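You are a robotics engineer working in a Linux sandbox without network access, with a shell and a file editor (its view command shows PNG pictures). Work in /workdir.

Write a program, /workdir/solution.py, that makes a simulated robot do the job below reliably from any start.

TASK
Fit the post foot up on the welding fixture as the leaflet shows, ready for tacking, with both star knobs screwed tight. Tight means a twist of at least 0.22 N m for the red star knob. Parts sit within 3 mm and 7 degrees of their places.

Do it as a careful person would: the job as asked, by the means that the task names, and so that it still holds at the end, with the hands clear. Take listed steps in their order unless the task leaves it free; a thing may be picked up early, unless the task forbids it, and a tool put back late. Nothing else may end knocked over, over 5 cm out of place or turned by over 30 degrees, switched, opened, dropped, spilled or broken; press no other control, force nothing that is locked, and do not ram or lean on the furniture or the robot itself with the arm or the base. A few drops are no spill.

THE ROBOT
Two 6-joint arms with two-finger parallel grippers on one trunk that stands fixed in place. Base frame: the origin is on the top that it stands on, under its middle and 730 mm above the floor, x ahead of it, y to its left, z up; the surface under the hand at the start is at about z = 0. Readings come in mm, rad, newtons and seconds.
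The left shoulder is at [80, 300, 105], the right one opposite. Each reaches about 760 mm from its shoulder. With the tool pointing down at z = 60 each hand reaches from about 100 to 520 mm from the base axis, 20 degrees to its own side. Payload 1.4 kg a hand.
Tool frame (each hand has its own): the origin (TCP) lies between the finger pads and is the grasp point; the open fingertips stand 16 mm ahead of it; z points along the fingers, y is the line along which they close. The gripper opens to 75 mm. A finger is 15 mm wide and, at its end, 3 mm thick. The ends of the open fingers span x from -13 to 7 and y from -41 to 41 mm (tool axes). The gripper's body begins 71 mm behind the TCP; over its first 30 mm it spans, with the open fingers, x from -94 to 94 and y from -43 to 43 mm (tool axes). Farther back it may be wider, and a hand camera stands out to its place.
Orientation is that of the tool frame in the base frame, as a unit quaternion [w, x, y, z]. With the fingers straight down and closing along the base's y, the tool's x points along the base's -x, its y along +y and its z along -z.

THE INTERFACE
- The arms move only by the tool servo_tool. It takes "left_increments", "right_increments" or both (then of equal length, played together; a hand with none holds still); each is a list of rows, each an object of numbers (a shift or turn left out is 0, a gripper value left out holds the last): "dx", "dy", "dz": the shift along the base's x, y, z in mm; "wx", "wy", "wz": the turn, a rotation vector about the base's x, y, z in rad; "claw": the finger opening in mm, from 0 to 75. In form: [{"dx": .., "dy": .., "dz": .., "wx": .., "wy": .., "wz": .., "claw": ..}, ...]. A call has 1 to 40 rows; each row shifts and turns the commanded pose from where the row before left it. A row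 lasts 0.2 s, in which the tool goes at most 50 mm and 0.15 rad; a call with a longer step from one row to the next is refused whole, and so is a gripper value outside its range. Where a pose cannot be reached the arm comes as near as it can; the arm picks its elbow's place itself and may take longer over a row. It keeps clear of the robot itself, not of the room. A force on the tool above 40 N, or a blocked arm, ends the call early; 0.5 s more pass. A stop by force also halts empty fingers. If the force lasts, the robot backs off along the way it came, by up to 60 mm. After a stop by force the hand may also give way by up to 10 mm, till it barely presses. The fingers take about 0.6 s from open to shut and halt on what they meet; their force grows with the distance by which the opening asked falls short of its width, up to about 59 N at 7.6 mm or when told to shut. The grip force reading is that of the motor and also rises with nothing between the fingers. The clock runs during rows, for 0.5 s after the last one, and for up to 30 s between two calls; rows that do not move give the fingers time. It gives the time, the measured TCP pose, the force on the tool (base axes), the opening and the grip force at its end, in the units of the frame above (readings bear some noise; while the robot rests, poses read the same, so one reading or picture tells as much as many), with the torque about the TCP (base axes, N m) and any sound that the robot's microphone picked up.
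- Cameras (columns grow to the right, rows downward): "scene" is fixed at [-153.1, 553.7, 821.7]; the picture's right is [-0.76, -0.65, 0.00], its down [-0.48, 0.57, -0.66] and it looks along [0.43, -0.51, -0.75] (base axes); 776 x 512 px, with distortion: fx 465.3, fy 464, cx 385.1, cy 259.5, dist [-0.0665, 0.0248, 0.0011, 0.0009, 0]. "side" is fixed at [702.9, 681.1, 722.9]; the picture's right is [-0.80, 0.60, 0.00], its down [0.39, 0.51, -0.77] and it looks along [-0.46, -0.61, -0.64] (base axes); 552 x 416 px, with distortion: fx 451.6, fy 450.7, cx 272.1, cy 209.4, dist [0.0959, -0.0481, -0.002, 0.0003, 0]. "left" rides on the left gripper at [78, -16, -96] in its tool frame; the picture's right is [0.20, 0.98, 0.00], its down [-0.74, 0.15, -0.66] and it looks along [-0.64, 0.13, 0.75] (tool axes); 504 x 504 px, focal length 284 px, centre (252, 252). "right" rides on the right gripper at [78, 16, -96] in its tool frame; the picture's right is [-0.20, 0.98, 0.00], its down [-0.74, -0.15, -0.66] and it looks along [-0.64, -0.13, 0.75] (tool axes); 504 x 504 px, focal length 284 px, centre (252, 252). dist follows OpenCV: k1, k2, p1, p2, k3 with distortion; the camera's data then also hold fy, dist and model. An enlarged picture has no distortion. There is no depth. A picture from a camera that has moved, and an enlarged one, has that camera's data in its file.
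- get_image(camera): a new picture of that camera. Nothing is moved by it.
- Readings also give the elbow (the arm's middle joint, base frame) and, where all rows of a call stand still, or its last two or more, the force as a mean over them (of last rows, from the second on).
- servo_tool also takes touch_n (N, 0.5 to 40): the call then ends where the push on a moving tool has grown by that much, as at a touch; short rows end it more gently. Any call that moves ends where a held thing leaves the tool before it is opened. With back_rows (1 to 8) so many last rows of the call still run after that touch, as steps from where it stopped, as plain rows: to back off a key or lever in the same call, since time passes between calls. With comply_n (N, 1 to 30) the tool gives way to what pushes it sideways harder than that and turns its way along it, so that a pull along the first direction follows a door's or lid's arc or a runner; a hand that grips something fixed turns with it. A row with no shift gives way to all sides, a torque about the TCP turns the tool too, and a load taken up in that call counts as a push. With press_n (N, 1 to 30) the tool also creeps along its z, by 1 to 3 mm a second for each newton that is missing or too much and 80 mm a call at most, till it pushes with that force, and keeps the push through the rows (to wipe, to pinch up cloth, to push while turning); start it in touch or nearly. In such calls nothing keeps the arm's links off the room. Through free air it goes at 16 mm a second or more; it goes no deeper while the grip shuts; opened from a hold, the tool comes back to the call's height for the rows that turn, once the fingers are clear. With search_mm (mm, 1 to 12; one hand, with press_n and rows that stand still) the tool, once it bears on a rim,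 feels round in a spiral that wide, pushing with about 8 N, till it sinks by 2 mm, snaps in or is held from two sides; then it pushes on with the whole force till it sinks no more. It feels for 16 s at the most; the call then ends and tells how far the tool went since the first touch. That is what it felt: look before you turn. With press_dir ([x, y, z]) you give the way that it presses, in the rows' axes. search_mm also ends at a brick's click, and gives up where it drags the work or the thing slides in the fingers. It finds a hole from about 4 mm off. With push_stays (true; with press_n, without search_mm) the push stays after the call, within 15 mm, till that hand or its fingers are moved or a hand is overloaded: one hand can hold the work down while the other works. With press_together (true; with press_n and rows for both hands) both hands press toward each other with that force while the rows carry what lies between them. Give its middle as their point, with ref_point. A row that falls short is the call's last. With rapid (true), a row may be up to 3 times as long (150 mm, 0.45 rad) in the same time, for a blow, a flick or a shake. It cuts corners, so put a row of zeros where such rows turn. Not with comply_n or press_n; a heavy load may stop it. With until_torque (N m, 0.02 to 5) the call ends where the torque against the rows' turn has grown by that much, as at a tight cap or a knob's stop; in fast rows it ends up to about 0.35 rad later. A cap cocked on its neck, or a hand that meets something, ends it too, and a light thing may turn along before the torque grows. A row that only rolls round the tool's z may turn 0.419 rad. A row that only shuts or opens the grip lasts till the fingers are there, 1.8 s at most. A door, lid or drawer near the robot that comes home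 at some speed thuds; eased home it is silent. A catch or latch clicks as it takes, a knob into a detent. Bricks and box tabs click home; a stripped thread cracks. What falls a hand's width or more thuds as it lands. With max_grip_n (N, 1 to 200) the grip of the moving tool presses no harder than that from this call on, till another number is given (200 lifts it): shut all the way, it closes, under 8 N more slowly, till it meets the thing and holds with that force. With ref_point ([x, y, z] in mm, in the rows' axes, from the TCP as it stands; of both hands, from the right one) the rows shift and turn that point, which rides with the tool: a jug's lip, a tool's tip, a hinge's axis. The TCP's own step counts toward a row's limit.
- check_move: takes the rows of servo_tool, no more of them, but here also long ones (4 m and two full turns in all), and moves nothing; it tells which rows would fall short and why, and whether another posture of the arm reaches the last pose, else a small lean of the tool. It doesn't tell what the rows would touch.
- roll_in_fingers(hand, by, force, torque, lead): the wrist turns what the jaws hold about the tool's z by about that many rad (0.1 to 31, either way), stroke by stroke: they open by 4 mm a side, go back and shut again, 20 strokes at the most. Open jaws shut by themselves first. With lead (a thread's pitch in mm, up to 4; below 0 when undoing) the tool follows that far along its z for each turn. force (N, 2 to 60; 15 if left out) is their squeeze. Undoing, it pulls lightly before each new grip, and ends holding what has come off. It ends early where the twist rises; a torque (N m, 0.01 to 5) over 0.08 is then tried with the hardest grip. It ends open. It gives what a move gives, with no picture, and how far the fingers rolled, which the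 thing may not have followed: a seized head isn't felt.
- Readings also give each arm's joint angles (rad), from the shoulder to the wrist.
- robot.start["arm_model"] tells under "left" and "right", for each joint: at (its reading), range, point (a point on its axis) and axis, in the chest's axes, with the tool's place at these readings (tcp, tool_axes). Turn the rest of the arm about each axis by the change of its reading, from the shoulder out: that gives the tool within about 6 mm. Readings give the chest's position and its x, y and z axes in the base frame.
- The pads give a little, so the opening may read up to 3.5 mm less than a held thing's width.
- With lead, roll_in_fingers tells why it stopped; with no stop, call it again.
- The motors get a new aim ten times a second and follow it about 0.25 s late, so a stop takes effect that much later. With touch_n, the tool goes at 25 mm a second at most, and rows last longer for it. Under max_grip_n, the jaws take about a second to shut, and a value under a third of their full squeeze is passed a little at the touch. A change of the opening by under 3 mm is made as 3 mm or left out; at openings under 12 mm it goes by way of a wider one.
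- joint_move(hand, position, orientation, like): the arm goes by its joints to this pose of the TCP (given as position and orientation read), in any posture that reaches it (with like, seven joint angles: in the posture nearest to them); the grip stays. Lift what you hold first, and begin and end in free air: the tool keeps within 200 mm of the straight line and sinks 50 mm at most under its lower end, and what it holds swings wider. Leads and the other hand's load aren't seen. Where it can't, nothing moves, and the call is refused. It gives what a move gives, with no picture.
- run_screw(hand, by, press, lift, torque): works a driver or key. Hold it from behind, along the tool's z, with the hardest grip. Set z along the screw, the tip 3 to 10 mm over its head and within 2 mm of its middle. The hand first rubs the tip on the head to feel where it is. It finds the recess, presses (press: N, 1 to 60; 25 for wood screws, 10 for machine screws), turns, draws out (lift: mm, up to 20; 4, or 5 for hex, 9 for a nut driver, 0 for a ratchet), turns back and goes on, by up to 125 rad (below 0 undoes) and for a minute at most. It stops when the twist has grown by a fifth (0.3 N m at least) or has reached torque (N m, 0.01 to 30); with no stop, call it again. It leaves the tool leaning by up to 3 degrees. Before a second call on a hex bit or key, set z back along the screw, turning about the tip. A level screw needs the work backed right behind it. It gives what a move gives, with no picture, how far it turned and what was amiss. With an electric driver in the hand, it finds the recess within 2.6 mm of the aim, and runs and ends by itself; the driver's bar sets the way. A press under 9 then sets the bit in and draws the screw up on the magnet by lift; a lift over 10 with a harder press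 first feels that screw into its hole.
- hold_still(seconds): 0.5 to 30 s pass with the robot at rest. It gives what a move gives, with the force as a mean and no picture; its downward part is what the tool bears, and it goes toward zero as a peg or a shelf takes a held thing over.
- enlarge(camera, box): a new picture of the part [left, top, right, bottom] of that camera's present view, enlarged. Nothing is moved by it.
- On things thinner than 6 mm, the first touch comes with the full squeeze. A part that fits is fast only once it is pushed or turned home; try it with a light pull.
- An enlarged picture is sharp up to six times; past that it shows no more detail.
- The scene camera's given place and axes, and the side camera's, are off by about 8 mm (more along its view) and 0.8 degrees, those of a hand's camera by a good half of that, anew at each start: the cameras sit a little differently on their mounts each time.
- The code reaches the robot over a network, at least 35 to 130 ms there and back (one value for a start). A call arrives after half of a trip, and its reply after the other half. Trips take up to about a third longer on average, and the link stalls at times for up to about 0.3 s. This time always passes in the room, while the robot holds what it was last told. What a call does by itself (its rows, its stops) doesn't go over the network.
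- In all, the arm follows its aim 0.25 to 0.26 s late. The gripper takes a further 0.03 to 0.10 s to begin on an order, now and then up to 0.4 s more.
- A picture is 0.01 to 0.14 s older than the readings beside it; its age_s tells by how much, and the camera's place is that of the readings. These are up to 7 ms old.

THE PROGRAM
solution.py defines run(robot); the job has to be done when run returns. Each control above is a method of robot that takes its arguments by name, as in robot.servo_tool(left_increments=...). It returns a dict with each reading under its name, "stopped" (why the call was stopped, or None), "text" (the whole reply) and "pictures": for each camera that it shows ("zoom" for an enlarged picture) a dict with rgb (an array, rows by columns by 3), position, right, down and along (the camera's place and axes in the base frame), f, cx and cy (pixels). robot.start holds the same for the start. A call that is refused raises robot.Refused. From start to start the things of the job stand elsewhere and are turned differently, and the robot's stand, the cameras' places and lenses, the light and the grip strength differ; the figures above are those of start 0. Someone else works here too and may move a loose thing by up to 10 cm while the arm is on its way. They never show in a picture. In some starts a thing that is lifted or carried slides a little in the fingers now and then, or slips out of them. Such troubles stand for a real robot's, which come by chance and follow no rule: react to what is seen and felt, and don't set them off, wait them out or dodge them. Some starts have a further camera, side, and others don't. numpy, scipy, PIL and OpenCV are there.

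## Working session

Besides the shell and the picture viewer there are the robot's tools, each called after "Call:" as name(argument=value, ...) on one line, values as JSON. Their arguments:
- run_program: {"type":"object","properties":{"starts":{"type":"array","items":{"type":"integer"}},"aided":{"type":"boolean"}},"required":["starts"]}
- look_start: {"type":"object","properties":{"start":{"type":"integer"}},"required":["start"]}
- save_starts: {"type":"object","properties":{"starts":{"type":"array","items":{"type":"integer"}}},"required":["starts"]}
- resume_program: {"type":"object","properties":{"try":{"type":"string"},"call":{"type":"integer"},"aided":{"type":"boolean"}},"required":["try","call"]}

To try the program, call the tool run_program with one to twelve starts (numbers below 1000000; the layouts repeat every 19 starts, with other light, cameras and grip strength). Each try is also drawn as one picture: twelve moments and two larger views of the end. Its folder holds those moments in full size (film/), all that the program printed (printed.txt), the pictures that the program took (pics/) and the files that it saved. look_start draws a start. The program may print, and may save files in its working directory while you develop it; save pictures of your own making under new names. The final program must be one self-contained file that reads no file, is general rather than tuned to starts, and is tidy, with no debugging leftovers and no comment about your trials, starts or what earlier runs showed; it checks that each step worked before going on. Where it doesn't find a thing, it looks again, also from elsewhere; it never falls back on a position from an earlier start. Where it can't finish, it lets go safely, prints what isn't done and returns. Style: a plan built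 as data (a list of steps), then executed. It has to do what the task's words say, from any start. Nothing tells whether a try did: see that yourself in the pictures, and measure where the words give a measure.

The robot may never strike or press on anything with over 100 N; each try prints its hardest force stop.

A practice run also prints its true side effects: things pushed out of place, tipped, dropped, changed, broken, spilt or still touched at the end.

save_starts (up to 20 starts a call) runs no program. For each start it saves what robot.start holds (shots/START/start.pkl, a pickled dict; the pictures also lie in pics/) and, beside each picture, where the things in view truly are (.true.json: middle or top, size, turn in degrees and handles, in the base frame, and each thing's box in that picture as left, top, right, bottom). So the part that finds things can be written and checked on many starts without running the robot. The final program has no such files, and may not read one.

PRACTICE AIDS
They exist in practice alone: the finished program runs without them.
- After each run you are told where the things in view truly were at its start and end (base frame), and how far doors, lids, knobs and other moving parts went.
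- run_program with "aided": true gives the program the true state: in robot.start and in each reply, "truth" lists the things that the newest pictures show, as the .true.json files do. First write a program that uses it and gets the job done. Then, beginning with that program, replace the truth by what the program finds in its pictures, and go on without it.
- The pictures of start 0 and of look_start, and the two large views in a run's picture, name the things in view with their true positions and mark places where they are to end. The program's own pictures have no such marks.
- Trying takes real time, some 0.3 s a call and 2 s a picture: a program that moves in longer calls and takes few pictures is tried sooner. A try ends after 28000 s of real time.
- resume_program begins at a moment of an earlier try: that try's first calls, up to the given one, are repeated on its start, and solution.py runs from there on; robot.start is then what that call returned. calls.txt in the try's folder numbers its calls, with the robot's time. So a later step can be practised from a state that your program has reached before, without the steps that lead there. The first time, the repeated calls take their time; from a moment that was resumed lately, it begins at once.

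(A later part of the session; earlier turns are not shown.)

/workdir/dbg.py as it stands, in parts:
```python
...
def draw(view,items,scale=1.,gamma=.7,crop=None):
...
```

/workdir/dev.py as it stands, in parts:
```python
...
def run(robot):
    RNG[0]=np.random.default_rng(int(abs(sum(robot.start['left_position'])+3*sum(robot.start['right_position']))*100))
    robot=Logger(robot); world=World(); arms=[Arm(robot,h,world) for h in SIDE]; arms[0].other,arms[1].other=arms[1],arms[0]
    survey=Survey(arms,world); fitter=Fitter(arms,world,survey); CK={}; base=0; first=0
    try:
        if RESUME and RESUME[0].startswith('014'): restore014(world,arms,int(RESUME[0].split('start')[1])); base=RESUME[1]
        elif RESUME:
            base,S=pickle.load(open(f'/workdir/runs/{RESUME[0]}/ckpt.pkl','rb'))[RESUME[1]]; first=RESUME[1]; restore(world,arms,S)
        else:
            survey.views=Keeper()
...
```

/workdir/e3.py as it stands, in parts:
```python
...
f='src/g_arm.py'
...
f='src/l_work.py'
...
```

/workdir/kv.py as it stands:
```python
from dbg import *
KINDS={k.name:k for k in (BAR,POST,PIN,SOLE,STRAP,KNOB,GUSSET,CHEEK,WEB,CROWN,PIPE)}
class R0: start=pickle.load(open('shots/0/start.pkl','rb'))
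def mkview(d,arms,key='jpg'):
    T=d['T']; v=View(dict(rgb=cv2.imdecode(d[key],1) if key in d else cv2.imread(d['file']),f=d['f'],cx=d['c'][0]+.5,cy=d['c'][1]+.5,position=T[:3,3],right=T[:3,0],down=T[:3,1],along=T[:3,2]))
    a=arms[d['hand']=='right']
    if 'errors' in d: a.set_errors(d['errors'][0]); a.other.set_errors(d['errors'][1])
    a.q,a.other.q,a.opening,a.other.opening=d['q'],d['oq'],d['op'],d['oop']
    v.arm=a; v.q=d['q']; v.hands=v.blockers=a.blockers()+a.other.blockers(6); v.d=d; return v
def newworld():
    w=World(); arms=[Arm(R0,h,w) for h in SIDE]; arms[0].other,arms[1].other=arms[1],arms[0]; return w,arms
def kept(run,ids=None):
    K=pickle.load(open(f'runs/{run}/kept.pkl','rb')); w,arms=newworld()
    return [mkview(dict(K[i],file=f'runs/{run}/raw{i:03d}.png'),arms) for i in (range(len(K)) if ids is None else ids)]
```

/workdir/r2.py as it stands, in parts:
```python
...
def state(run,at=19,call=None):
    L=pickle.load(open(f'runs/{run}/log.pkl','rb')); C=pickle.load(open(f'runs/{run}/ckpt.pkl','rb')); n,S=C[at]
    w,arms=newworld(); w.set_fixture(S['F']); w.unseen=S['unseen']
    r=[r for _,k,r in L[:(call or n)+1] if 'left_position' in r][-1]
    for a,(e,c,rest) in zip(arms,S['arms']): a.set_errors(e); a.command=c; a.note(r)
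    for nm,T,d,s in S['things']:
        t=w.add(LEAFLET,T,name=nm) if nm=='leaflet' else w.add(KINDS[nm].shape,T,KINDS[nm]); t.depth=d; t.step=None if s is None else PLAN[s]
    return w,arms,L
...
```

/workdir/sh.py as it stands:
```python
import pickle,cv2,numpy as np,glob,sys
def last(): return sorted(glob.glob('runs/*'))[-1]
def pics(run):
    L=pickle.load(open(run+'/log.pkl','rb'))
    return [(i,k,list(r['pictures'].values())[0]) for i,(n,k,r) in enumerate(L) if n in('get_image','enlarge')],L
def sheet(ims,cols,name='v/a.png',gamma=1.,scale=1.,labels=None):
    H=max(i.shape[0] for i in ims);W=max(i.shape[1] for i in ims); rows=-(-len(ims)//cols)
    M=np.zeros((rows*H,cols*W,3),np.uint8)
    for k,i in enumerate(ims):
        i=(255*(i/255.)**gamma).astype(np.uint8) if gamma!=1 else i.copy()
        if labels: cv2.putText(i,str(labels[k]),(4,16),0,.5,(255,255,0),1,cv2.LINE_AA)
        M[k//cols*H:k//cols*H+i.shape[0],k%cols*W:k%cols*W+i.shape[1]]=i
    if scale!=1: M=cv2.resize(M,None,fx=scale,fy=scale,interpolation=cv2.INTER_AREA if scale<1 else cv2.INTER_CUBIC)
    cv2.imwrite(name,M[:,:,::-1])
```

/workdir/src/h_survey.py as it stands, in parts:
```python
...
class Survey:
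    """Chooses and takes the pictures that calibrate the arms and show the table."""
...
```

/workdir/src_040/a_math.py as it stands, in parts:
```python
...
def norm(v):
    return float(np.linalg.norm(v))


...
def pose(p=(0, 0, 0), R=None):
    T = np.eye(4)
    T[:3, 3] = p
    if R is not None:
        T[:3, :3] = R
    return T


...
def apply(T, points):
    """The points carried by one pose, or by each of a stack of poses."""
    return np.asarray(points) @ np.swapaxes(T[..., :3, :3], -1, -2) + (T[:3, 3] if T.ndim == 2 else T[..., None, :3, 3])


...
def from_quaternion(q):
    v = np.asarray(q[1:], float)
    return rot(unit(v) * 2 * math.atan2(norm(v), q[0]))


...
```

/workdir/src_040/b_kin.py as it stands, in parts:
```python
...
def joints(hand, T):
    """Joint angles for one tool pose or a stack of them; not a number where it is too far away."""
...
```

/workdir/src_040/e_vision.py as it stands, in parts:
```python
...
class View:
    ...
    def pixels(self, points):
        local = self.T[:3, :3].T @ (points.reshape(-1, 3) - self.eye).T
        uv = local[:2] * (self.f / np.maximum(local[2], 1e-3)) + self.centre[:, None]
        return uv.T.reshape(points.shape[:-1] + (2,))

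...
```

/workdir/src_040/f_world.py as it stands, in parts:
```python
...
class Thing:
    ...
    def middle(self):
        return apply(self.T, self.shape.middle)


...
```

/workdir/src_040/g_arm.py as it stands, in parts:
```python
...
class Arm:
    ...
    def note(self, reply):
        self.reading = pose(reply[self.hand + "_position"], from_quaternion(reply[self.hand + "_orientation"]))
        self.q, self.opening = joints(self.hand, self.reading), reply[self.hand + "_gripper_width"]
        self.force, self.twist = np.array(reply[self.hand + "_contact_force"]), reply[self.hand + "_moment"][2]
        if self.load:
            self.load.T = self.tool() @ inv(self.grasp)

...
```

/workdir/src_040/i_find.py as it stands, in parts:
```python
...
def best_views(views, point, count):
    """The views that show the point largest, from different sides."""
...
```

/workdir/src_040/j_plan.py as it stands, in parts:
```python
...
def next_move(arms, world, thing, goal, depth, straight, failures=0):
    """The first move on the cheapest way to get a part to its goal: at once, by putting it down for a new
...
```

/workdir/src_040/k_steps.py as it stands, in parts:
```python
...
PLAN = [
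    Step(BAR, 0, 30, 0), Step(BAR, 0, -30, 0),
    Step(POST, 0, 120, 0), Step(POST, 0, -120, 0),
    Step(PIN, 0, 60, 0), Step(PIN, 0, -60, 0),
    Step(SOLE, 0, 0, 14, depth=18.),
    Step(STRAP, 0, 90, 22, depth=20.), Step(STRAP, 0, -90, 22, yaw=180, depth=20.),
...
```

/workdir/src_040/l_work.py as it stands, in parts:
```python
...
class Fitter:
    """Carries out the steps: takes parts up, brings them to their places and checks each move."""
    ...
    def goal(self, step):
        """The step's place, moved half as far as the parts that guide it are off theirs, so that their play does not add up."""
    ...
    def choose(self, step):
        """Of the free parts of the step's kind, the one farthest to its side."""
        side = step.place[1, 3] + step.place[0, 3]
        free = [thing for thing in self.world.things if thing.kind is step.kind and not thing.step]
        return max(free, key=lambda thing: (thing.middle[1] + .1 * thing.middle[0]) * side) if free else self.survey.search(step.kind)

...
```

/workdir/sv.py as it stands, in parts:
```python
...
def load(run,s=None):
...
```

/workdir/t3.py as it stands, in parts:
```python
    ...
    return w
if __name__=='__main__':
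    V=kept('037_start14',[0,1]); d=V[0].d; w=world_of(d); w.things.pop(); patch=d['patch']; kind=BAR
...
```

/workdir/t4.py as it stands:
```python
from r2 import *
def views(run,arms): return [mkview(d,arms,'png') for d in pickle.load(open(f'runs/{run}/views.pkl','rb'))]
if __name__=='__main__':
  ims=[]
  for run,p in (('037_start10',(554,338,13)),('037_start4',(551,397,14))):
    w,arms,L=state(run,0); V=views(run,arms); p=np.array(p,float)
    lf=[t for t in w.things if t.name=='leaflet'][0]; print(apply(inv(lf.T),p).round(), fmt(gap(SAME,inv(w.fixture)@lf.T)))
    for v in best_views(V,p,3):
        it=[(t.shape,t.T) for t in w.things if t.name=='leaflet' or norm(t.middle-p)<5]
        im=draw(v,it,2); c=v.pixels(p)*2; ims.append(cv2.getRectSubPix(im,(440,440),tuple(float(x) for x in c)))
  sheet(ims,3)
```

```bash
cd /workdir && sed -n 1,22p runs/040_start42/notes.txt | cut -c1-700; cat fs.py; cat runs/040_start42/printed.txt | head -30
```

```text
patch 89 [421. 194.   9.] knob 0.73; found star knob [419. 194.  11.] 1.0; patch 88 [423.  48.   9.] knob 0.73; found star knob [421.  48.  11.] 1.0; patch 161 [330. 302.   9.] strap 0.79; found clamp strap [329. 302.   8.] 1.0; patch 148 [167. 275.   9.] strap 0.87; found clamp strap [167. 275.   6.] 1.0; patch 25 [224. 418.   9.] post 0.73; found heel post [225. 419.  20.] 1.0; patch 19 [165. 345.   9.] post 0.67; found heel post [165. 345.  21.] 1.0; patch 35 [313. 609.   9.] pin 0.61; found locating pin [309. 604.  23.] 1.0; patch 34 [505. 466.   9.] pin 0.6; found locating pin [498. 465.  23.] 1.0; patch 808 [568. 355.   9.] bar 0.71; found rest bar [550. 397.  13.] 1.0; patch 159 [ 581
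views 37; 
survey 0 48; 
@0 call 96 t 359 cpu 48; 
drag rest bar left 0.8; dragged [-4.5 -0.9 -1. ] [ 2.4 -0.5 -1.3]; patch 314 [593. 392.   9.] bar 0.69; closer rests rest bar [593. 392.   9.] 0.67 0.7; found rest bar [593. 398.  13.] -1.0; #0; #1; 
drag rest bar left 1.0; dragged [ 2.2 -1.1  2.4] [ 8.8 -7.5  5.3]; patch 254 [596. 402.   9.] bar 0.77; found rest bar [597. 402.  13.] -1.0; 
drag rest bar left 1.0; dragged [ 2.9 -1.   1.6] [ 7.4 -7.7  4.9]; patch 254 [599. 406.   9.] bar 0.72; found rest bar [599. 407.  13.] -1.0; 
drag rest bar left 1.0; dragged [ 2.2 -0.3  2.4] [ 9.4 -9.1  5.3]; patch 260 [599. 410.   9.] bar 0.75; found rest bar [600. 410.  13.] -1.0; 
drag rest bar left 1.0; dragged [ 2.7 -1.   2.1] [ 8.1 -8.3  5.2]; patch 258 [600. 412.   9.] bar 0.72; found rest bar [601. 412.  13.] -1.0; 
drag rest bar left 1.1; dragged [1.7 0.2 0.9] [ 4.7 -5.2  5.2]; patch 250 [602. 414.   9.] bar 0.79; found rest bar [604. 413.  12.] -0.98; 
drag rest bar left 1.1; dragged [ 1.6 -0.3  2.7] [ 7.8 -7.4  6.5]; patch 264 [603. 417.   9.] bar 0.75; found rest bar [607. 415.  12.] -0.98; 
TROUBLE there is no way to move the rest bar; patch 263 [603. 415.   9.] bar 0.82; found rest bar [606. 415.  13.] -0.99; 
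pick rest bar left 17.1; seen 0.48 579 [-0.1 -2.2 0.7 -0.0 -9.7 -0.8]; #2; STOP stopped in row 2 (left hand): the held thing left the tool; the commanded pose is now the measured one; grip -0.2 [1.0 6.0 -1.7 23.7 0.0 -0.1]; 
hand_over rest bar left 12.0; narrow/wide 0.68 0.67; load 0.68 195 [1.2 -0.1 0.1 0.1 1.2 -0.6]; #3; other 0.74 [-0.0 -1.0 1.0 1.0 0.1 -1.5]; #4; other 0.75 [-1.2 -2.3 1.4 1.9 -0.6 -0.4]; #5; at [-0.7 2.1 -0.1 0.0 0.1 0.4]; grip -0.2 [1.4 -0.6 -1.6 0.4 0.2 0.1]; 
seat rest bar right 1.3; bear 0.81 2259; bear 0.86 3426; narrow/wide 0.64 0.67; load 0.64 598 [1.2 0.5 -0.6 -1.8 2.3 -1.3]; #6; #7; dip [0. 0.] [-0.4  1.5  0.4] 0.4; dip [0. 0.] [ 1.1 -2.  -6. ] -6.0; down 1.2 [-0.6 -1.6 -2.1]; bear 0.77 1965; bear 0.87 3223; sits 0.84 643 [-0.5 0.3 -0.3 -3.0 -0.1 -0.1]; #8; #9; 
@1 call 255 t 994 cpu 98; 
pick rest bar left 9.6; seen 0.62 401 [0.2 -1.4 0.3 0.0 -0.0 -0.0]; #10; grip -0.8 [1.3 -0.0 -0.1 -0.1 0.3 -0.0]; 
seat rest bar left 4.0; bear 0.64 2230; bear 0.85 3288; narrow/wide 0.6 0.61; load 0.6 687 [-0.0 -0.1 -0.1 -0.2 -0.2 0.9]; #11; #12; dip [0. 0.] [-1.  -0.4 -9.4] -9.4; down 0.9 [-0.8 -0.2 -0.5]; bear 0.65 2117; bear 0.83 3303; sits 0.64 644 [0.1 -0.6 0.3 1.3 0.4 0.2]; #13; #14; 
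@4 call 274 t 1046 cpu 100; 
pick locating pin left 2.0; seen 0.76 552 [1.6 0.6 0.0 -0.0 0.0 -0.0]; #15; grip -1.5 [0.1 -0.2 0.8 -0.0 0.4 0.1]; 
seat locating pin left 0.5; bear 0.83 2286; bear 0.76 3199; narrow/wide 0.57 0.58; load 0.57 356 [0.6 0.0 -1.9 0.2 0.4 -0.0]; #16; #17; dip [0. 0.] [ -0.1  -0.4 -10. ] -10.0; down 0.2 [ 0.6  0.3 -0.7]; bear 0.81 2274; bear 0.75 3507; sits 0.72 565 [0.2 -0.2 -0.2 -0.0 0.2 -0.0]; #18; #19; 
@5 call 293 t 1094 cpu 102; 
from sh import *
run=sys.argv[1] if sys.argv[1]!='-' else last(); ids=eval(sys.argv[2]); sz=int(sys.argv[3]) if len(sys.argv)>3 else 336
sheet([cv2.resize(cv2.imread(f'{run}/fit{i:03d}.jpg')[:,:,::-1],(sz,sz),interpolation=cv2.INTER_AREA) for i in ids],min(len(ids),1344//sz),labels=list(ids))
FAILED 16 no web plate was found
```

```bash
cd /workdir && sed -n 1p runs/040_start42/notes.txt | cut -c600-1400; cat > u3.py <<'E'
from t4 import *
import time
run='040_start42'
w,arms,L=state(run,0)
for t in w.things: print(t.name,t.middle.round(),t.T[:3,2].round(2),t.T[:3,0].round(2))
tr=[r for _,k,r in L if r.get('truth')][0]['truth']
for x in tr: print(x)
sv=Survey(arms,w); f=Fitter(arms,w,sv)
t=f.choose(PLAN[0]); print(t.middle)
m=next_move(arms,w,t,f.goal(PLAN[0]),13,False); print(m.cost,m.action)
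V=views(run,arms); p=t.middle; ims=[]
for v in best_views(V,p,4):
    it=[(x.shape,x.T) for x in w.things if x.name=='leaflet' or norm(x.middle-p)<125]
    im=draw(v,it,2); c=v.pixels(p)*2; ims.append(cv2.getRectSubPix(im,(440,440),tuple(float(x) for x in c)))
sheet(ims,4)
E
python3 u3.py
```

```text
  23.] 1.0; patch 808 [568. 355.   9.] bar 0.71; found rest bar [550. 397.  13.] 1.0; patch 159 [ 581. -141.    9.] bar 0.28; patch 121 [468. 106.   9.] pipe 0.77; found socket pipe [466. 108.  42.] 1.0; patch 20 [ 446. -292.    9.] bar -0.07; patch 9 [ 447. -339.    9.] bar -0.17; patch 8 [ 386. -315.    9.] bar -0.04; patch 7 [ 56. -37.   9.] bar -0.25; patch 7 [494. 140.   9.] bar -0.04; patch 19 [ 5. 57.  9.] bar -0.3; patch 487 [578. 329.   9.] bar 0.72; found rest bar [571. 322.  13.] 1.0; 
mast [-45.  -0. 225.] [0. 0. 1.] [1. 0. 0.]
arm's foot [ 60. 300.   4.] [0. 0. 1.] [1. 0. 0.]
arm's foot [  60. -300.    4.] [0. 0. 1.] [1. 0. 0.]
fixture [305.  89.  37.] [0. 0. 1.] [1. 0. 0.]
furniture [339.  87.  10.] [0. 0. 1.] [1. 0. 0.]
walls [555.  90. 462.] [0. 0. 1.] [1. 0. 0.]
leaflet [612.  81. 132.] [0.02 0.   1.  ] [ 1.    0.   -0.02]
sole plate [ 419. -165.   19.] [0. 0. 1.] [ 1.  0. -0.]
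crown plate [ 415. -306.   15.] [0.01 0.01 1.  ] [ 1.    0.02 -0.01]
cheek plate [ 272. -175.   41.] [-0.   -0.01  1.  ] [1. 0. 0.]
web plate [ 272. -253.   35.] [-0.   -0.01  1.  ] [ 1. -0.  0.]
gusset plate [ 272. -325.   30.] [-0.   -0.01  1.  ] [ 1. -0.  0.]
cheek plate [ 328. -175.   40.] [-0.01  0.    1.  ] [1.   0.01 0.01]
web plate [ 328. -253.   35.] [-0.01 -0.01  1.  ] [ 1.   -0.    0.01]
gusset plate [ 328. -325.   30.] [ 0. -0.  1.] [ 1. -0. -0.]
star knob [419. 194.  11.] [ 0. -0.  1.] [ 1.   -0.02 -0.  ]
star knob [421.  48.  11.] [0. 0. 1.] [ 0.99 -0.11 -0.  ]
clamp strap [329. 302.   8.] [ 0.09 -0.03  1.  ] [ 0.32 -0.94 -0.06]
clamp strap [167. 275.   6.] [0. 0. 1.] [-1.    0.02  0.  ]
heel post [225. 419.  20.] [0. 0. 1.] [ 1.  0. -0.]
heel post [165. 345.  21.] [ 0. -0.  1.] [ 1. -0. -0.]
locating pin [309. 604.  23.] [ 0. -0.  1.] [ 1. -0. -0.]
locating pin [498. 465.  23.] [-0. -0.  1.] [ 1. -0.  0.]
rest bar [550. 397.  13.] [-0. -0.  1.] [-0.07  1.    0.  ]
socket pipe [466. 108.  42.] [-0.  0.  1.] [ 1. -0.  0.]
rest bar [571. 322.  13.] [0. 0. 1.] [ 1.    0.03 -0.  ]
{'name': 'slotted sole plate', 'centre': [420.0, -170.0, 18.0], 'size': [160.0, 50.0, 8.0], 'yaw': -90.0, 'tilt': 0, 'foot_top_z': [14.0, 22.0]}
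{'name': 'crown plate', 'centre': [413.0, -310.0, 17.0], 'size': [70.0, 50.0, 6.0], 'yaw': -88.0, 'tilt': 0, 'foot_top_z': [14.0, 20.0]}
{'name': 'socket pipe', 'centre': [466.0, 102.0, 43.0], 'size': [21.0, 21.0, 85.0], 'yaw': -110.0, 'tilt': 0, 'foot_top_z': [0.0, 85.0]}
{'name': 'rest bar', 'centre': [551.0, 391.0, 14.0], 'size': [16.0, 78.0, 27.0], 'yaw': 4.0, 'tilt': 0, 'foot_top_z': [0.0, 27.0]}
{'name': 'locating pin', 'centre': [499.0, 460.0, 24.0], 'size': [20.0, 20.0, 47.0], 'yaw': -163.0, 'tilt': 0, 'foot_top_z': [0.0, 47.0]}
{'name': 'heel post', 'centre': [165.0, 341.0, 21.0], 'size': [20.0, 20.0, 41.0], 'yaw': -16.0, 'tilt': 0, 'foot_top_z': [0.0, 41.0]}
{'name': 'clamp strap', 'centre': [167.0, 271.0, 6.0], 'size': [60.0, 22.0, 12.0], 'yaw': -92.0, 'tilt': 0, 'foot_top_z': [0.0, 12.0]}
{'name': 'gusset plate', 'centre': [272.0, -329.0, 31.0], 'size': [28.0, 5.0, 39.0], 'yaw': -90.0, 'tilt': 0, 'foot_top_z': [11.0, 50.0]}
{'name': 'cheek plate', 'centre': [272.0, -180.0, 40.0], 'size': [60.0, 5.0, 57.0], 'yaw': -90.0, 'tilt': 0, 'foot_top_z': [11.0, 68.0]}
{'name': 'web plate', 'centre': [272.0, -258.0, 36.0], 'size': [50.0, 5.0, 59.0], 'yaw': -90.0, 'tilt': 0, 'foot_top_z': [6.0, 65.0]}
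{'name': 'rest bar', 'centre': [571.0, 318.0, 14.0], 'size': [16.0, 78.0, 27.0], 'yaw': -88.0, 'tilt': 0, 'foot_top_z': [0.0, 27.0]}
{'name': 'locating pin', 'centre': [311.0, 600.0, 24.0], 'size': [20.0, 20.0, 47.0], 'yaw': -142.0, 'tilt': 0, 'foot_top_z': [0.0, 47.0]}
{'name': 'heel post', 'centre': [226.0, 415.0, 21.0], 'size': [20.0, 20.0, 41.0], 'yaw': -55.0, 'tilt': 0, 'foot_top_z': [0.0, 41.0]}
{'name': 'clamp strap', 'centre': [330.0, 298.0, 8.0], 'size': [60.0, 22.0, 12.0], 'yaw': 19.0, 'tilt': 4, 'foot_top_z': [0.0, 17.0]}
{'name': 'gusset plate', 'centre': [328.0, -329.0, 31.0], 'size': [28.0, 5.0, 39.0], 'yaw': -90.0, 'tilt': 0, 'foot_top_z': [11.0, 50.0]}
{'name': 'cheek plate', 'centre': [328.0, -180.0, 40.0], 'size': [60.0, 5.0, 57.0], 'yaw': -90.0, 'tilt': 0, 'foot_top_z': [11.0, 68.0]}
[550.08963052 396.83967796  13.40153912]
inf pick
```

View /workdir/v/a.png

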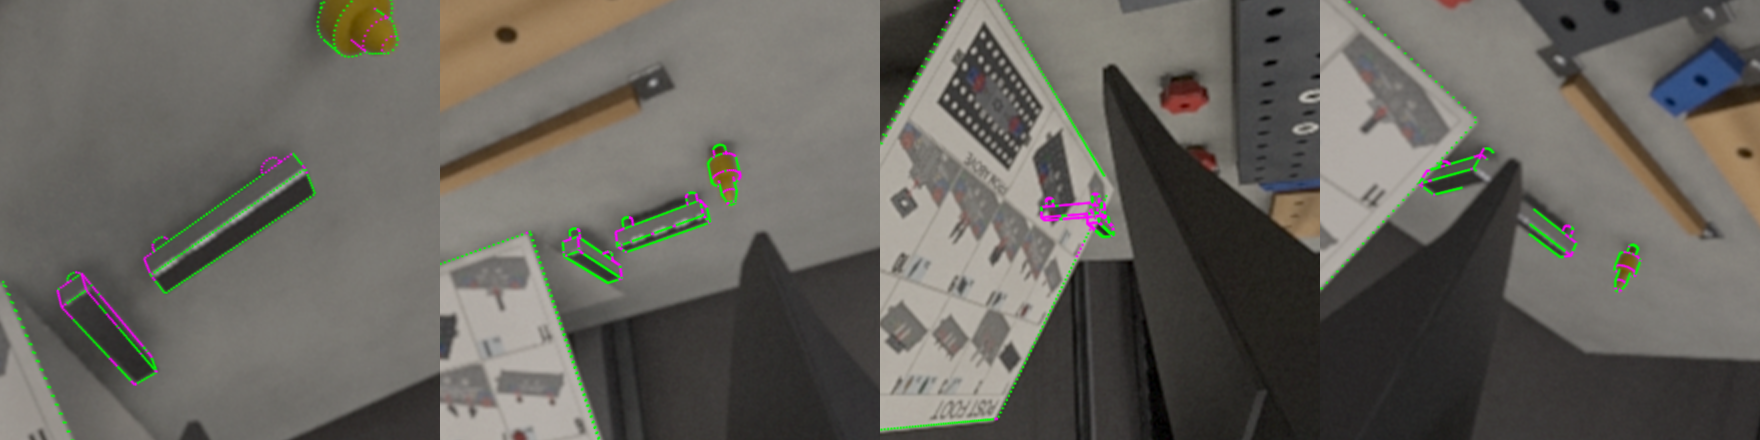

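```bash
cd /workdir && for s in 40 41 42 50; do echo == $s; grep -n "INJ" runs/040_start$s/notes.txt | cut -c1-60; done; python3 - <<'E'
import re
for s,pat in ((40,'@11'),(40,'@13'),(41,'@12'),(42,'@16'),(50,'@11')):
    L=open(f'/workdir/runs/040_start{s}/notes.txt').read().split('\n')
    i=[k for k,l in enumerate(L) if l.startswith(pat)][0]
    l=[x for x in L[i:i+5] if x.startswith('TROUBLE')][0]
    print(s,pat,re.sub(r'\s+',' ',l)[:1500].replace('.]',']').replace('. ',' ').replace('plate','')); print()
E
```

```text
== 40
18:seat sole plate right 0.2; INJECT 21 40 [ 374. -290.  111
19:TROUBLE the right arm was INJ; patch 1125 [ 416. -312.   
24:seat gusset plate right 0.2; INJECT 13 40 [ 379. -448.  1
25:TROUBLE the right arm was INJ; patch 136 [ 355. -494.    
37:seat cheek plate right 0.2; INJECT 8 40 [ 324. -411.  105
38:TROUBLE the right arm was INJ; patch 301 [ 362. -520.    
== 41
21:park gusset plate right 5.7; INJECT 6 27 [ 289. -199.  11
22:TROUBLE the right arm was INJ; patch 104 [ 319. -220.   1
28:seat gusset plate right 0.7; INJECT 7 29 [ 244. -196.  12
29:TROUBLE the right arm was INJ; patch 292 [579.  38.   9.]
40:seat cheek plate left 0.2; INJECT 3 23 [272. -79. 119.]; 
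41:TROUBLE the left arm was INJ; patch 35 [ 231. -108.   27.
49:hand_over cheek plate right 11.0; INJECT 5 39 [209. -71. 
50:TROUBLE the right arm was INJ; patch 75 [151. -56.   9.] 
64:seat web plate left 0.4; INJECT 9 24 [271. -46. 131.]; SH
65:TROUBLE the left arm was INJ; patch 24 [ 260. -160.   27.
74:seat socket pipe left 0.6; INJECT 4 19 [335. 102. 126.]; 
75:TROUBLE the left arm was INJ; patch 432 [377.  55.   9.] 
== 42
27:seat sole plate right 0.4; INJECT 7 20 [405. -48. 120.]; 
28:TROUBLE the right arm was INJ; patch 522 [ 421. -133.   1
48:seat web plate right 0.7; INJECT 11 23 [ 334. -123.  155.
49:TROUBLE the right arm was INJ; patch 10 [ 388. -270.    9
== 50
18:seat sole plate right 0.3; INJECT 17 20 [311.  39. 105.];
19:TROUBLE the right arm was INJ; bear 0.74 2549; bear 0.72 
24:seat gusset plate right 0.4; INJECT 19 40 [ 396. -196.  1
25:TROUBLE the right arm was INJ; patch 37 [ 381. -227.    9
40:seat cheek plate right 0.3; INJECT 14 19 [321.  36. 122.]
41:TROUBLE the right arm was INJ; bear 0.84 4010; bear 0.74 
53:seat web plate right 1.2; INJECT 5 22 [ 295. -290.  114.]
54:TROUBLE the right arm was INJ; patch 59 [ 273. -303.   27
62:seat crown plate right 0.9; INJECT 5 23 [ 435. -314.   90
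63:TROUBLE the right arm was INJ; patch 410 [ 434. -347.   1
40 @11 TROUBLE the right arm was INJ; patch 136 [ 355 -494 9]  0.2; patch 89 [ 341 -356 9]  0.18; patch 19 [ 354 -418 9]  -0.14; patch 120 [ 217 -584 9]  0.14; patch 130 [ 603 -379 9]  0.32; patch 22 [ 254 -350 9]  -0.01; patch 42 [ 418 -195 9]  -0.0; patch 13 [ 507 -338 9]  -0.1; patch 42 [ 511 -210 9]  0.18; patch 11 [ 218 -469 9]  -0.09; patch 7 [ 426 -307 9]  -0.27; patch 6 [ 222 -517 9]  -0.15; patch 6 [ 268 -160 33]  0.0; closer rests gusset  [ 603 -379 9] 0.14 -0.3; closer tumbles gusset  [ 603 -379 9] 0.35 -0.13; #31; #32; closer rests gusset  [ 379 -448 9] 0.39 0.06; closer tumbles gusset  [ 379 -448 9] 0.33 -0.16; #33; #34; closer rests gusset  [ 355 -494 9] 0.41 0.04; closer tumbles gusset  [ 355 -494 9] 0.37 -0.15; #35; #36; closer rests gusset  [ 511 -210 9] 0.79 0.32; closer tumbles gusset  [ 511 -210 9] 0.67 0.2; #37; #38; closer rests gusset  [ 341 -356 9] 0.66 0.31; closer tumbles gusset  [ 341 -356 9] 0.28 -0.11; #39; #40; patch 121 [ 356 -485 9]  0.11; patch 55 [ 345 -356 9]  0.17; patch 153 [ 603 -379 9]  0.12; patch 35 [ 395 -279 9]  -0.0; patch 34 [ 214 -606 9]  -0.23; patch 40 [ 512 -207 9]  0.23; patch 117 [ -29 -528 9]  0.16; patch 78 [ -21 -470 9]  0.14; patch 88 [496 -40 9]  0.1; patch 15 [ 400 -195 9]

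40 @13 TROUBLE the right arm was INJ; patch 301 [ 362 -520 9]  0.16; patch 28 [ 343 -452 15]  0.01; patch 13 [ 321 -434 27]  0.02; patch 11 [ 290 -384 14]  -0.16; patch 7 [ 406 -335 13]  -0.47; patch 24 [ 127 -557 9]  -0.34; patch 20 [ 200 -215 9]  -0.09; patch 28 [ 512 -214 9]  -0.06; patch 25 [ 477 -184 9]  -0.24; patch 8 [ 198 -255 9]  -0.06; patch 7 [ 396 -617 12]  -0.91; patch 19 [ 199 -123 9]  -0.07; patch 13 [ 83 -595 9]  -0.25; patch 6 [512 -78 9]  -0.19; closer rests cheek  [ 324 -411 27] 0.21 -0.16; closer tumbles cheek  [ 324 -411 27] 0.39 0.24; #147; #148; closer rests cheek  [ 362 -520 9] 0.19 -0.17; closer tumbles cheek  [ 362 -520 9] 0.58 0.15; #149; #150; closer rests cheek  [ 321 -434 27] 0.41 -0.02; closer tumbles cheek  [ 321 -434 27] 0.43 0.21; #151; #152; closer rests cheek  [ 343 -452 15] 0.25 -0.09; closer tumbles cheek  [ 343 -452 15] 0.48 0.07; #153; #154; closer rests cheek  [ 198 -255 9] 0.75 -0.14; closer tumbles cheek  [ 198 -255 9] 0.23 -0.06; #155; #156; patch 189 [ 355 -491 9]  0.05; patch 13 [ 318 -421 27]  -0.23; patch 216 [418 -83 9]  -0.09; patch 31 [ 402 -209 9]  -0.79; patch 6 [ 378 -498 9]  0.05; patch 22 [ 205 -611 9]  -0.29; patch 34 [ 507 -201 9]  -0.13; patch 34 [ 604 -393 9]  -0.1; patch 

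41 @12 TROUBLE the right arm was INJ; patch 292 [579 38 9]  0.27; patch 9 [ 332 -213 9]  -0.09; patch 17 [240 -26 13]  0.05; patch 25 [179 6 9]  0.24; patch 16 [278 8 9]  0.02; patch 26 [157 42 9]  0.04; patch 30 [ 501 -407 9]  -0.01; patch 8 [322 7 9]  -0.13; patch 6 [244 1 12]  -0.05; patch 9 [372 64 9]  -0.17; patch 7 [48 62 9]  -0.34; closer rests gusset  [579 38 9] 0.62 0.45; closer tumbles gusset  [579 38 9] 0.65 0.55; found gusset  [553 69 17] 0.0; #65; #66; 

42 @16 TROUBLE the right arm was INJ; patch 10 [ 388 -270 9]  -0.06; patch 6 [392 98 9]  0.0; closer rests web  [ 334 -123 9] 0.3 -0.12; closer tumbles web  [ 334 -123 9] 0.44 0.24; #59; #60; closer rests web  [392 98 9] 0.14 -0.53; closer tumbles web  [392 98 9] 0.31 -0.15; #61; #62; closer rests web  [ 388 -270 9] 0.24 -0.19; closer tumbles web  [ 388 -270 9] 0.44 0.02; #63; #64; patch 44 [ 602 -153 9]  -0.03; patch 32 [465 88 9]  -0.27; patch 6 [ 560 -154 9]  -0.23; patch 7 [320 159 55]  -0.24; patch 7 [219 159 9]  -0.15; closer rests web  [ 334 -123 9] 0.25 -0.1; closer tumbles web  [ 334 -123 9] 0.43 0.22; #65; #66; closer rests web  [ 602 -153 9] 0.44 -0.08; closer tumbles web  [ 602 -153 9] 0.65 0.18; #67; #68; closer rests web  [219 159 9] 0.8 0.36; closer tumbles web  [219 159 9] 0.57 0.08; #69; #70; closer rests web  [ 560 -154 9] 0.66 0.19; closer tumbles web  [ 560 -154 9] 0.3 0.2; #71; #72; closer rests web  [320 159 55] 0.47 -0.01; closer tumbles web  [320 159 55] 0.35 -0.09; #73; #74; patch 71 [ 585 -138 9]  0.09; patch 32 [465 88 9]  -0.27; patch 8 [ 566 -152 9]  -0.15; patch 19 [28 48 9]  -0.66; patch 7 [ 625 -131 9]  0.09; patch 23 [574 296 9]  0.04; patch 6 [290 306 12]  -0.44; patch 7 [163 359 9]  -0.38; patch 7 [403 4

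50 @11 TROUBLE the right arm was INJ; patch 37 [ 381 -227 9]  0.21; patch 37 [ 350 -138 9]  0.12; patch 58 [302 -52 36]  0.21; patch 37 [ 255 -140 9]  0.26; patch 34 [ 397 -355 9]  0.1; patch 30 [442 -28 9]  0.14; patch 7 [ 306 -145 12]  0.0; patch 36 [ 649 -218 9]  0.15; patch 13 [ 637 -240 9]  0.08; patch 13 [ 549 -548 9]  -0.35; patch 25 [304 -57 40]  0.1; closer rests gusset  [ 255 -140 9] 0.68 0.54; closer tumbles gusset  [ 255 -140 9] 0.33 0.05; #31; #32; closer rests gusset  [ 396 -196 9] 0.19 -0.06; closer tumbles gusset  [ 396 -196 9] 0.78 0.27; #33; #34; closer rests gusset  [302 -52 36] 0.7 0.33; closer tumbles gusset  [302 -52 36] 0.46 0.12; #35; #36; closer rests gusset  [ 381 -227 9] 0.27 0.16; closer tumbles gusset  [ 381 -227 9] 0.46 -0.01; #37; #38; closer rests gusset  [ 649 -218 9] 0.42 -0.1; closer tumbles gusset  [ 649 -218 9] 0.36 -0.18; #39; #40; patch 71 [ 374 -227 10]  0.07; patch 24 [ 354 -139 9]  0.02; patch 26 [ 260 -138 9]  0.2; patch 55 [ 655 -244 9]  -0.06; patch 12 [ 397 -354 9]  -0.36; patch 6 [ 404 -330 9]  -0.46; patch 8 [447 -26 9]  -0.01; patch 18 [ 655 -215 9]  0.15; patch 8 [ 239 -348 9]  -0.23; patch 8 [274 54 33]  -0.1; patch 12 [427 121 9]  -0.2; patch 16 [ 216 -551 9]  0.03; patch 
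```

```bash
cd /workdir && cat sh.py; python3 - <<'E'
from sh import *
L=[(40,33),(40,34),(40,35),(40,147),(40,148),(40,150),(42,59),(42,60),(42,63),(50,33),(50,37),(50,38)]
ims=[(255*(cv2.imread(f'runs/040_start{s}/raw{i:03d}.png')/255.)**.7).astype(np.uint8) for s,i in L]
sheet([cv2.resize(x,(400,400),interpolation=cv2.INTER_AREA) for x in ims],4,labels=[f'{s}#{i}' for s,i in L])
E
```

```text
import pickle,cv2,numpy as np,glob,sys
def last(): return sorted(glob.glob('runs/*'))[-1]
def pics(run):
    L=pickle.load(open(run+'/log.pkl','rb'))
    return [(i,k,list(r['pictures'].values())[0]) for i,(n,k,r) in enumerate(L) if n in('get_image','enlarge')],L
def sheet(ims,cols,name='v/a.png',gamma=1.,scale=1.,labels=None):
    H=max(i.shape[0] for i in ims);W=max(i.shape[1] for i in ims); rows=-(-len(ims)//cols)
    M=np.zeros((rows*H,cols*W,3),np.uint8)
    for k,i in enumerate(ims):
        i=(255*(i/255.)**gamma).astype(np.uint8) if gamma!=1 else i.copy()
        if labels: cv2.putText(i,str(labels[k]),(4,16),0,.5,(255,255,0),1,cv2.LINE_AA)
        M[k//cols*H:k//cols*H+i.shape[0],k%cols*W:k%cols*W+i.shape[1]]=i
    if scale!=1: M=cv2.resize(M,None,fx=scale,fy=scale,interpolation=cv2.INTER_AREA if scale<1 else cv2.INTER_CUBIC)
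    cv2.imwrite(name,M[:,:,::-1])
```

View /workdir/v/a.png

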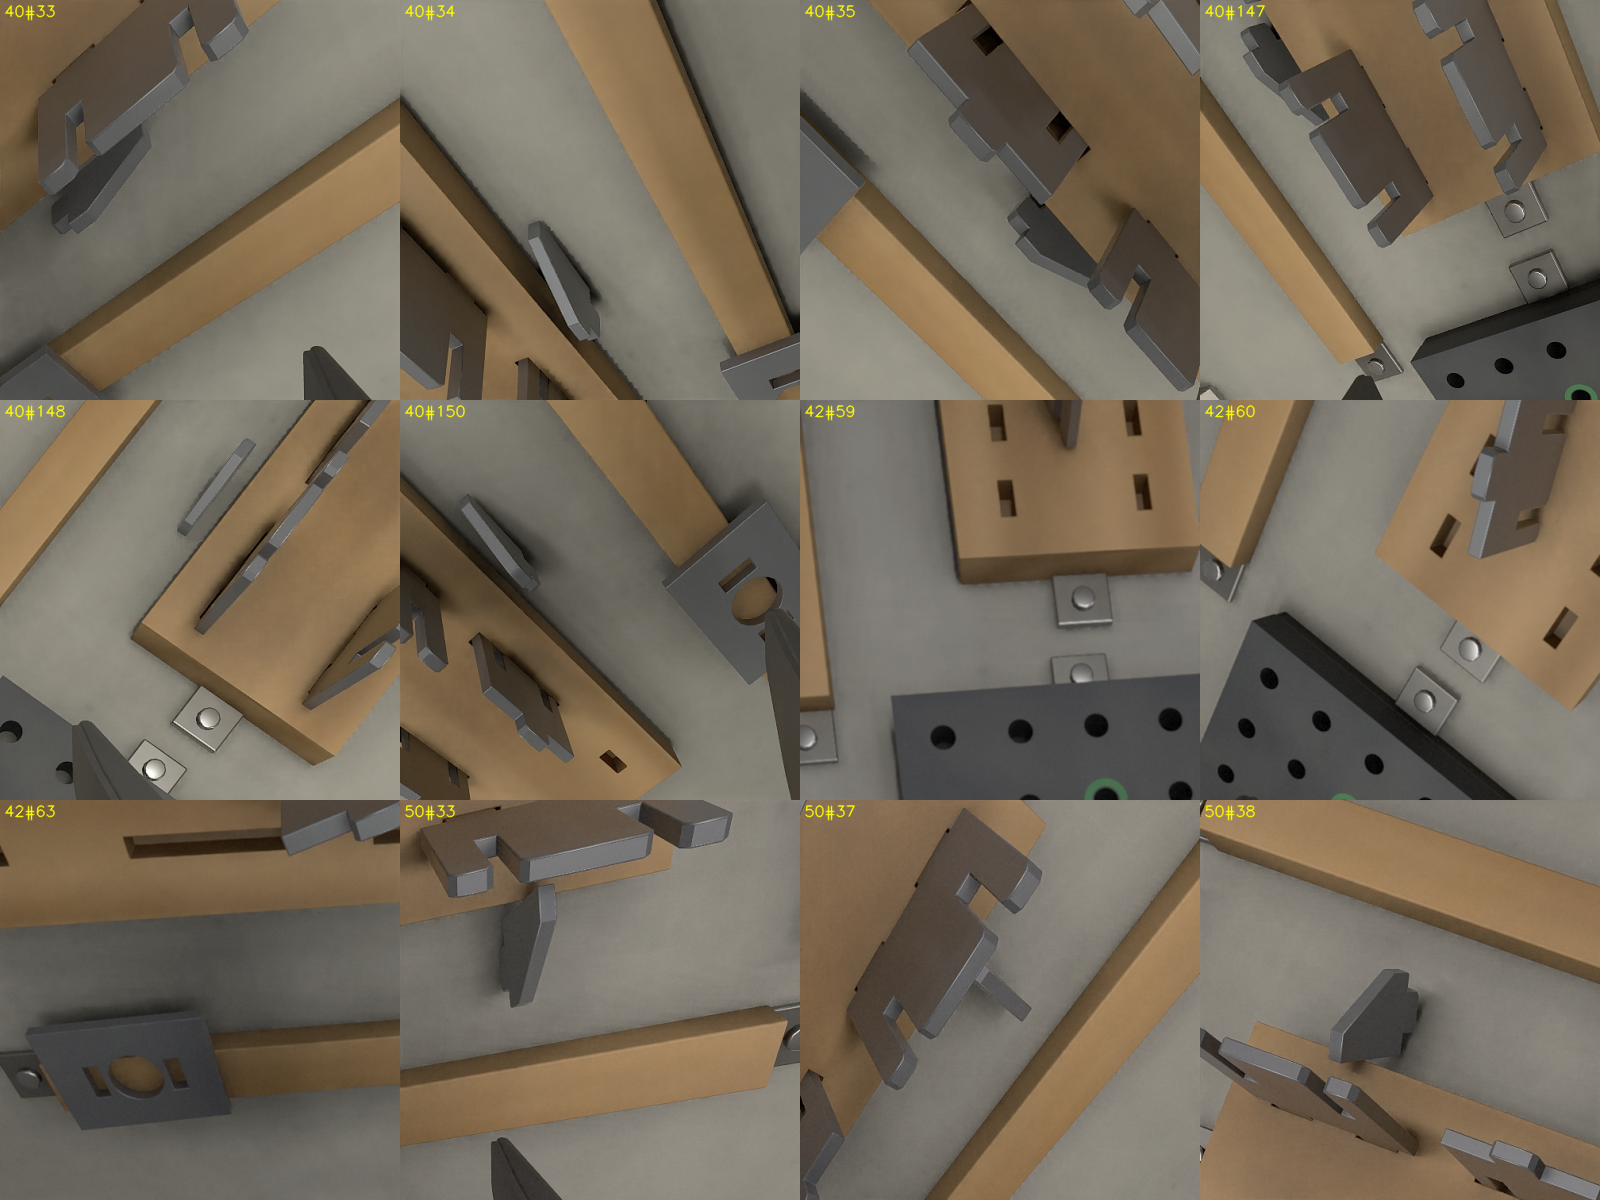

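```bash
cd /workdir && cat t3.py | head -20; cat > u4.py <<'E'
# test set of dropped parts: (run, kind, ids of close-ups, true centre)
from kv import *
import re,glob,collections
def cases():
  out=[]
  for d in sorted(glob.glob('runs/040_start*')):
    run=d[5:]
    if run.endswith('54'): continue
    L=pickle.load(open(d+'/log.pkl','rb')); K=pickle.load(open(d+'/kept.pkl','rb')); lines=open(d+'/notes.txt').read().split('\n')
    pic=[(i,r) for i,(n,k,r) in enumerate(L) if n in('enlarge','get_image')]
    # call index of each kept view, by arm posture
    qs=[];last=None
    for i,(n,k,r) in enumerate(L):
        if n not in('enlarge','get_image'):
            if 'left_position' in r: last=r
        else: qs.append((i,k['camera'],joints(k['camera'],pose(last[k['camera']+'_position'],from_quaternion(last[k['camera']+'_orientation'])))))
    at=[];p=0
    for e in K:
        for j in range(max(p-3,0),len(qs)):
            if qs[j][1]==e['hand'] and np.abs(qs[j][2]-e['q']).max()<1e-6: p=j;break
        at.append(qs[p][0])
    step=None;group=None
    for l in lines:
        if l.startswith('@'): step=int(l.split()[0][1:])
        if l.startswith(('pick','drag','seat','hand_over','park','@')): group=None
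        if l.startswith('TROUBLE') and step<19:
            ids=[int(x) for x in re.findall(r'#(\d+)',l) if int(x)<len(K) and 'patch' in K[int(x)]]
            if not ids: continue
            if group is None: group=dict(run=run,kind=PLAN[step].kind.name,step=step,ids=[],found=[]); out.append(group)
            group['ids']+=ids; group['found']+=re.findall(r'found [a-z ]*\[([^]]*)\]',l)
            e=K[group['ids'][0]]; known=[apply(T,KINDS[n].shape.middle) for n,T,h in e['things'] if n==group['kind']]
            c=collections.Counter()
            for i in range(at[group['ids'][0]]-6,at[group['ids'][-1]]+1):
                for t in L[i][2].get('truth',[]):
                    if t['name'].endswith(group['kind']) and all(norm(np.array(t['centre'])-m)>14 for m in known): c[tuple(t['centre'])+(t['tilt'],)]+=1
            group['true']=c.most_common(2)
  return out
if __name__=='__main__':
    C=cases(); pickle.dump(C,open('cases.pkl','wb'))
    for i,c in enumerate(C): print(i,c['run'][4:],c['step'],c['kind'],len(c['ids']),c['ids'][0],[tuple(int(x) for x in k) for k,n in c['true']],[' '.join(f.replace('.','').split()) for f in c['found'][:2]])
E
python3 u4.py
```

```text
from kv import *
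def world_of(d):
    w,arms=newworld(); w.set_fixture(d['F'])
    for (nm,T,h),s in zip(d['things'],d['steps']):
        if nm=='leaflet': w.add(LEAFLET,T,name=nm)
        elif nm in KINDS: t=w.add(KINDS[nm].shape,T,KINDS[nm]); t.step=None if s is None else PLAN[s]
    return w
if __name__=='__main__':
    V=kept('037_start14',[0,1]); d=V[0].d; w=world_of(d); w.things.pop(); patch=d['patch']; kind=BAR
    for v in V: v.odd=evidence(v,None,w)
    print(patch.mean(0),floors(patch),[v.eye.round() for v in V])
    spots=disc(.6*kind.shape.radius+22,3.)
    for first in V:
        sight, first.blockers = align(EZ, unit(first.eye - patch.mean(0))), []
        scored = [pair for place, rest in itertools.product(floors(patch), kind.rests) for pair in top(guesses([first], kind, rest, place, spots), 5)]
        w.unveil(V)
        for s,T in top(scored,15):
            f=rate([first],kind,settle_on([first], kind, T, spread([2.5, 2.5, 8], 8, sight), 2),w)
            print(round(s,2),T[:3,3].round(),T[2,2].round(1),round(np.degrees(np.arctan2(T[1,0],T[0,0]))),'->',f.T[:3,3].round(),f.T[2,2].round(2),round(f.share,2),round(f.merit,2),round(f.surprise,1),round(backing([first],kind,f.T),2))
    f=examine(V,kind,patch,w,kind.rests); print(f.T.round(2),f.share,f.merit)
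0 start38 6 sole plate 24 25 [] ['407 -61 15', '407 -60 15']
1 start40 11 gusset plate 30 31 [(272, -579, 31, 0), (361, -464, 14, 90)] []
2 start40 12 gusset plate 60 86 [(361, -464, 14, 90)] []
3 start40 13 cheek plate 30 147 [(328, -430, 40, 0)] []
4 start40 14 cheek plate 60 202 [(328, -430, 40, 0)] []
5 start41 11 gusset plate 26 30 [(295, -229, 21, 90)] ['289 -226 20']
6 start41 12 gusset plate 94 65 [(228, -228, 38, 0)] ['553 69 17', '536 63 17']
7 start41 13 cheek plate 2 160 [] ['247 -85 20']
8 start41 14 cheek plate 6 171 [(216, -80, 39, 14)] ['207 -77 47']
9 start41 14 cheek plate 2 178 [] ['159 -76 3']
10 start41 14 cheek plate 2 181 [] ['162 -79 2']
11 start41 16 web plate 20 199 [(268, -177, 43, 90)] ['262 -173 42']
12 start41 18 socket pipe 2 233 [] ['380 55 10']
13 start42 6 sole plate 2 26 [] ['419 -160 18']
14 start42 16 web plate 64 59 [(306, -207, 48, 0)] []
15 start44 12 gusset plate 36 34 [(272, -579, 31, 0)] ['281 -576 29']
16 start44 13 cheek plate 8 76 [(271, -366, 14, 106)] ['275 -363 13']
17 start44 14 cheek plate 2 93 [] ['271 -424 46']
18 start44 14 cheek plate 6 96 [(227, -539, 12, 111)] ['235 -537 9']
19 start44 15 web plate 22 111 [] ['335 -501 46']
20 start44 15 web plate 30 134 [] []
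21 start44 16 web plate 2 184 [] ['467 -132 3']
22 start44 16 web plate 4 187 [] ['186 -46 3']
23 start44 18 socket pipe 2 209 [] ['514 -192 10']
24 start45 11 gusset plate 12 28 [(370, -300, 3, 90)] ['375 -296 2']
25 start45 12 gusset plate 2 75 [] ['334 -93 26']
26 start45 12 gusset plate 2 78 [] ['334 -92 26']
27 start45 14 cheek plate 20 94 [(295, -161, 38, 91)] ['300 -158 31']
28 start45 15 web plate 30 123 [] []
29 start45 16 web plate 4 177 [] ['314 -293 20']
30 start45 17 crown plate 2 190 [] ['418 -338 17']
31 start50 11 gusset plate 30 31 [(365, -230, 19, 32)] []
32 start50 12 gusset plate 26 86 [(365, -230, 19, 32)] ['620 -215 8', '281 223 27']
33 start50 12 gusset plate 58 113 [(365, -230, 19, 32)] ['634 -212 20', '630 -213 16']
34 start50 13 cheek plate 4 174 [(346, -67, 27, 90)] ['348 -62 26']
35 start50 16 web plate 2 197 [] ['257 -303 18']
36 start50 16 web plate 4 200 [(283, -305, 21, 90)] ['291 -301 20']
37 start51 12 gusset plate 2 35 [] ['352 -62 26']
38 start51 13 cheek plate 2 50 [] ['376 9 26']
39 start51 14 cheek plate 2 63 [] ['263 25 37']
40 start51 15 web plate 4 71 [] ['389 -228 7']
41 start56 6 sole plate 2 33 [] ['334 57 42']
42 start56 11 gusset plate 6 41 [(363, -166, 14, 117)] ['357 -168 10']
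43 start56 13 cheek plate 28 61 [(322, -180, 39, 14)] []
44 start56 14 cheek plate 4 105 [(322, -180, 39, 14)] ['315 -181 47']
45 start56 15 web plate 30 120 [] []
46 start56 16 web plate 56 189 [] ['330 -255 45']
```

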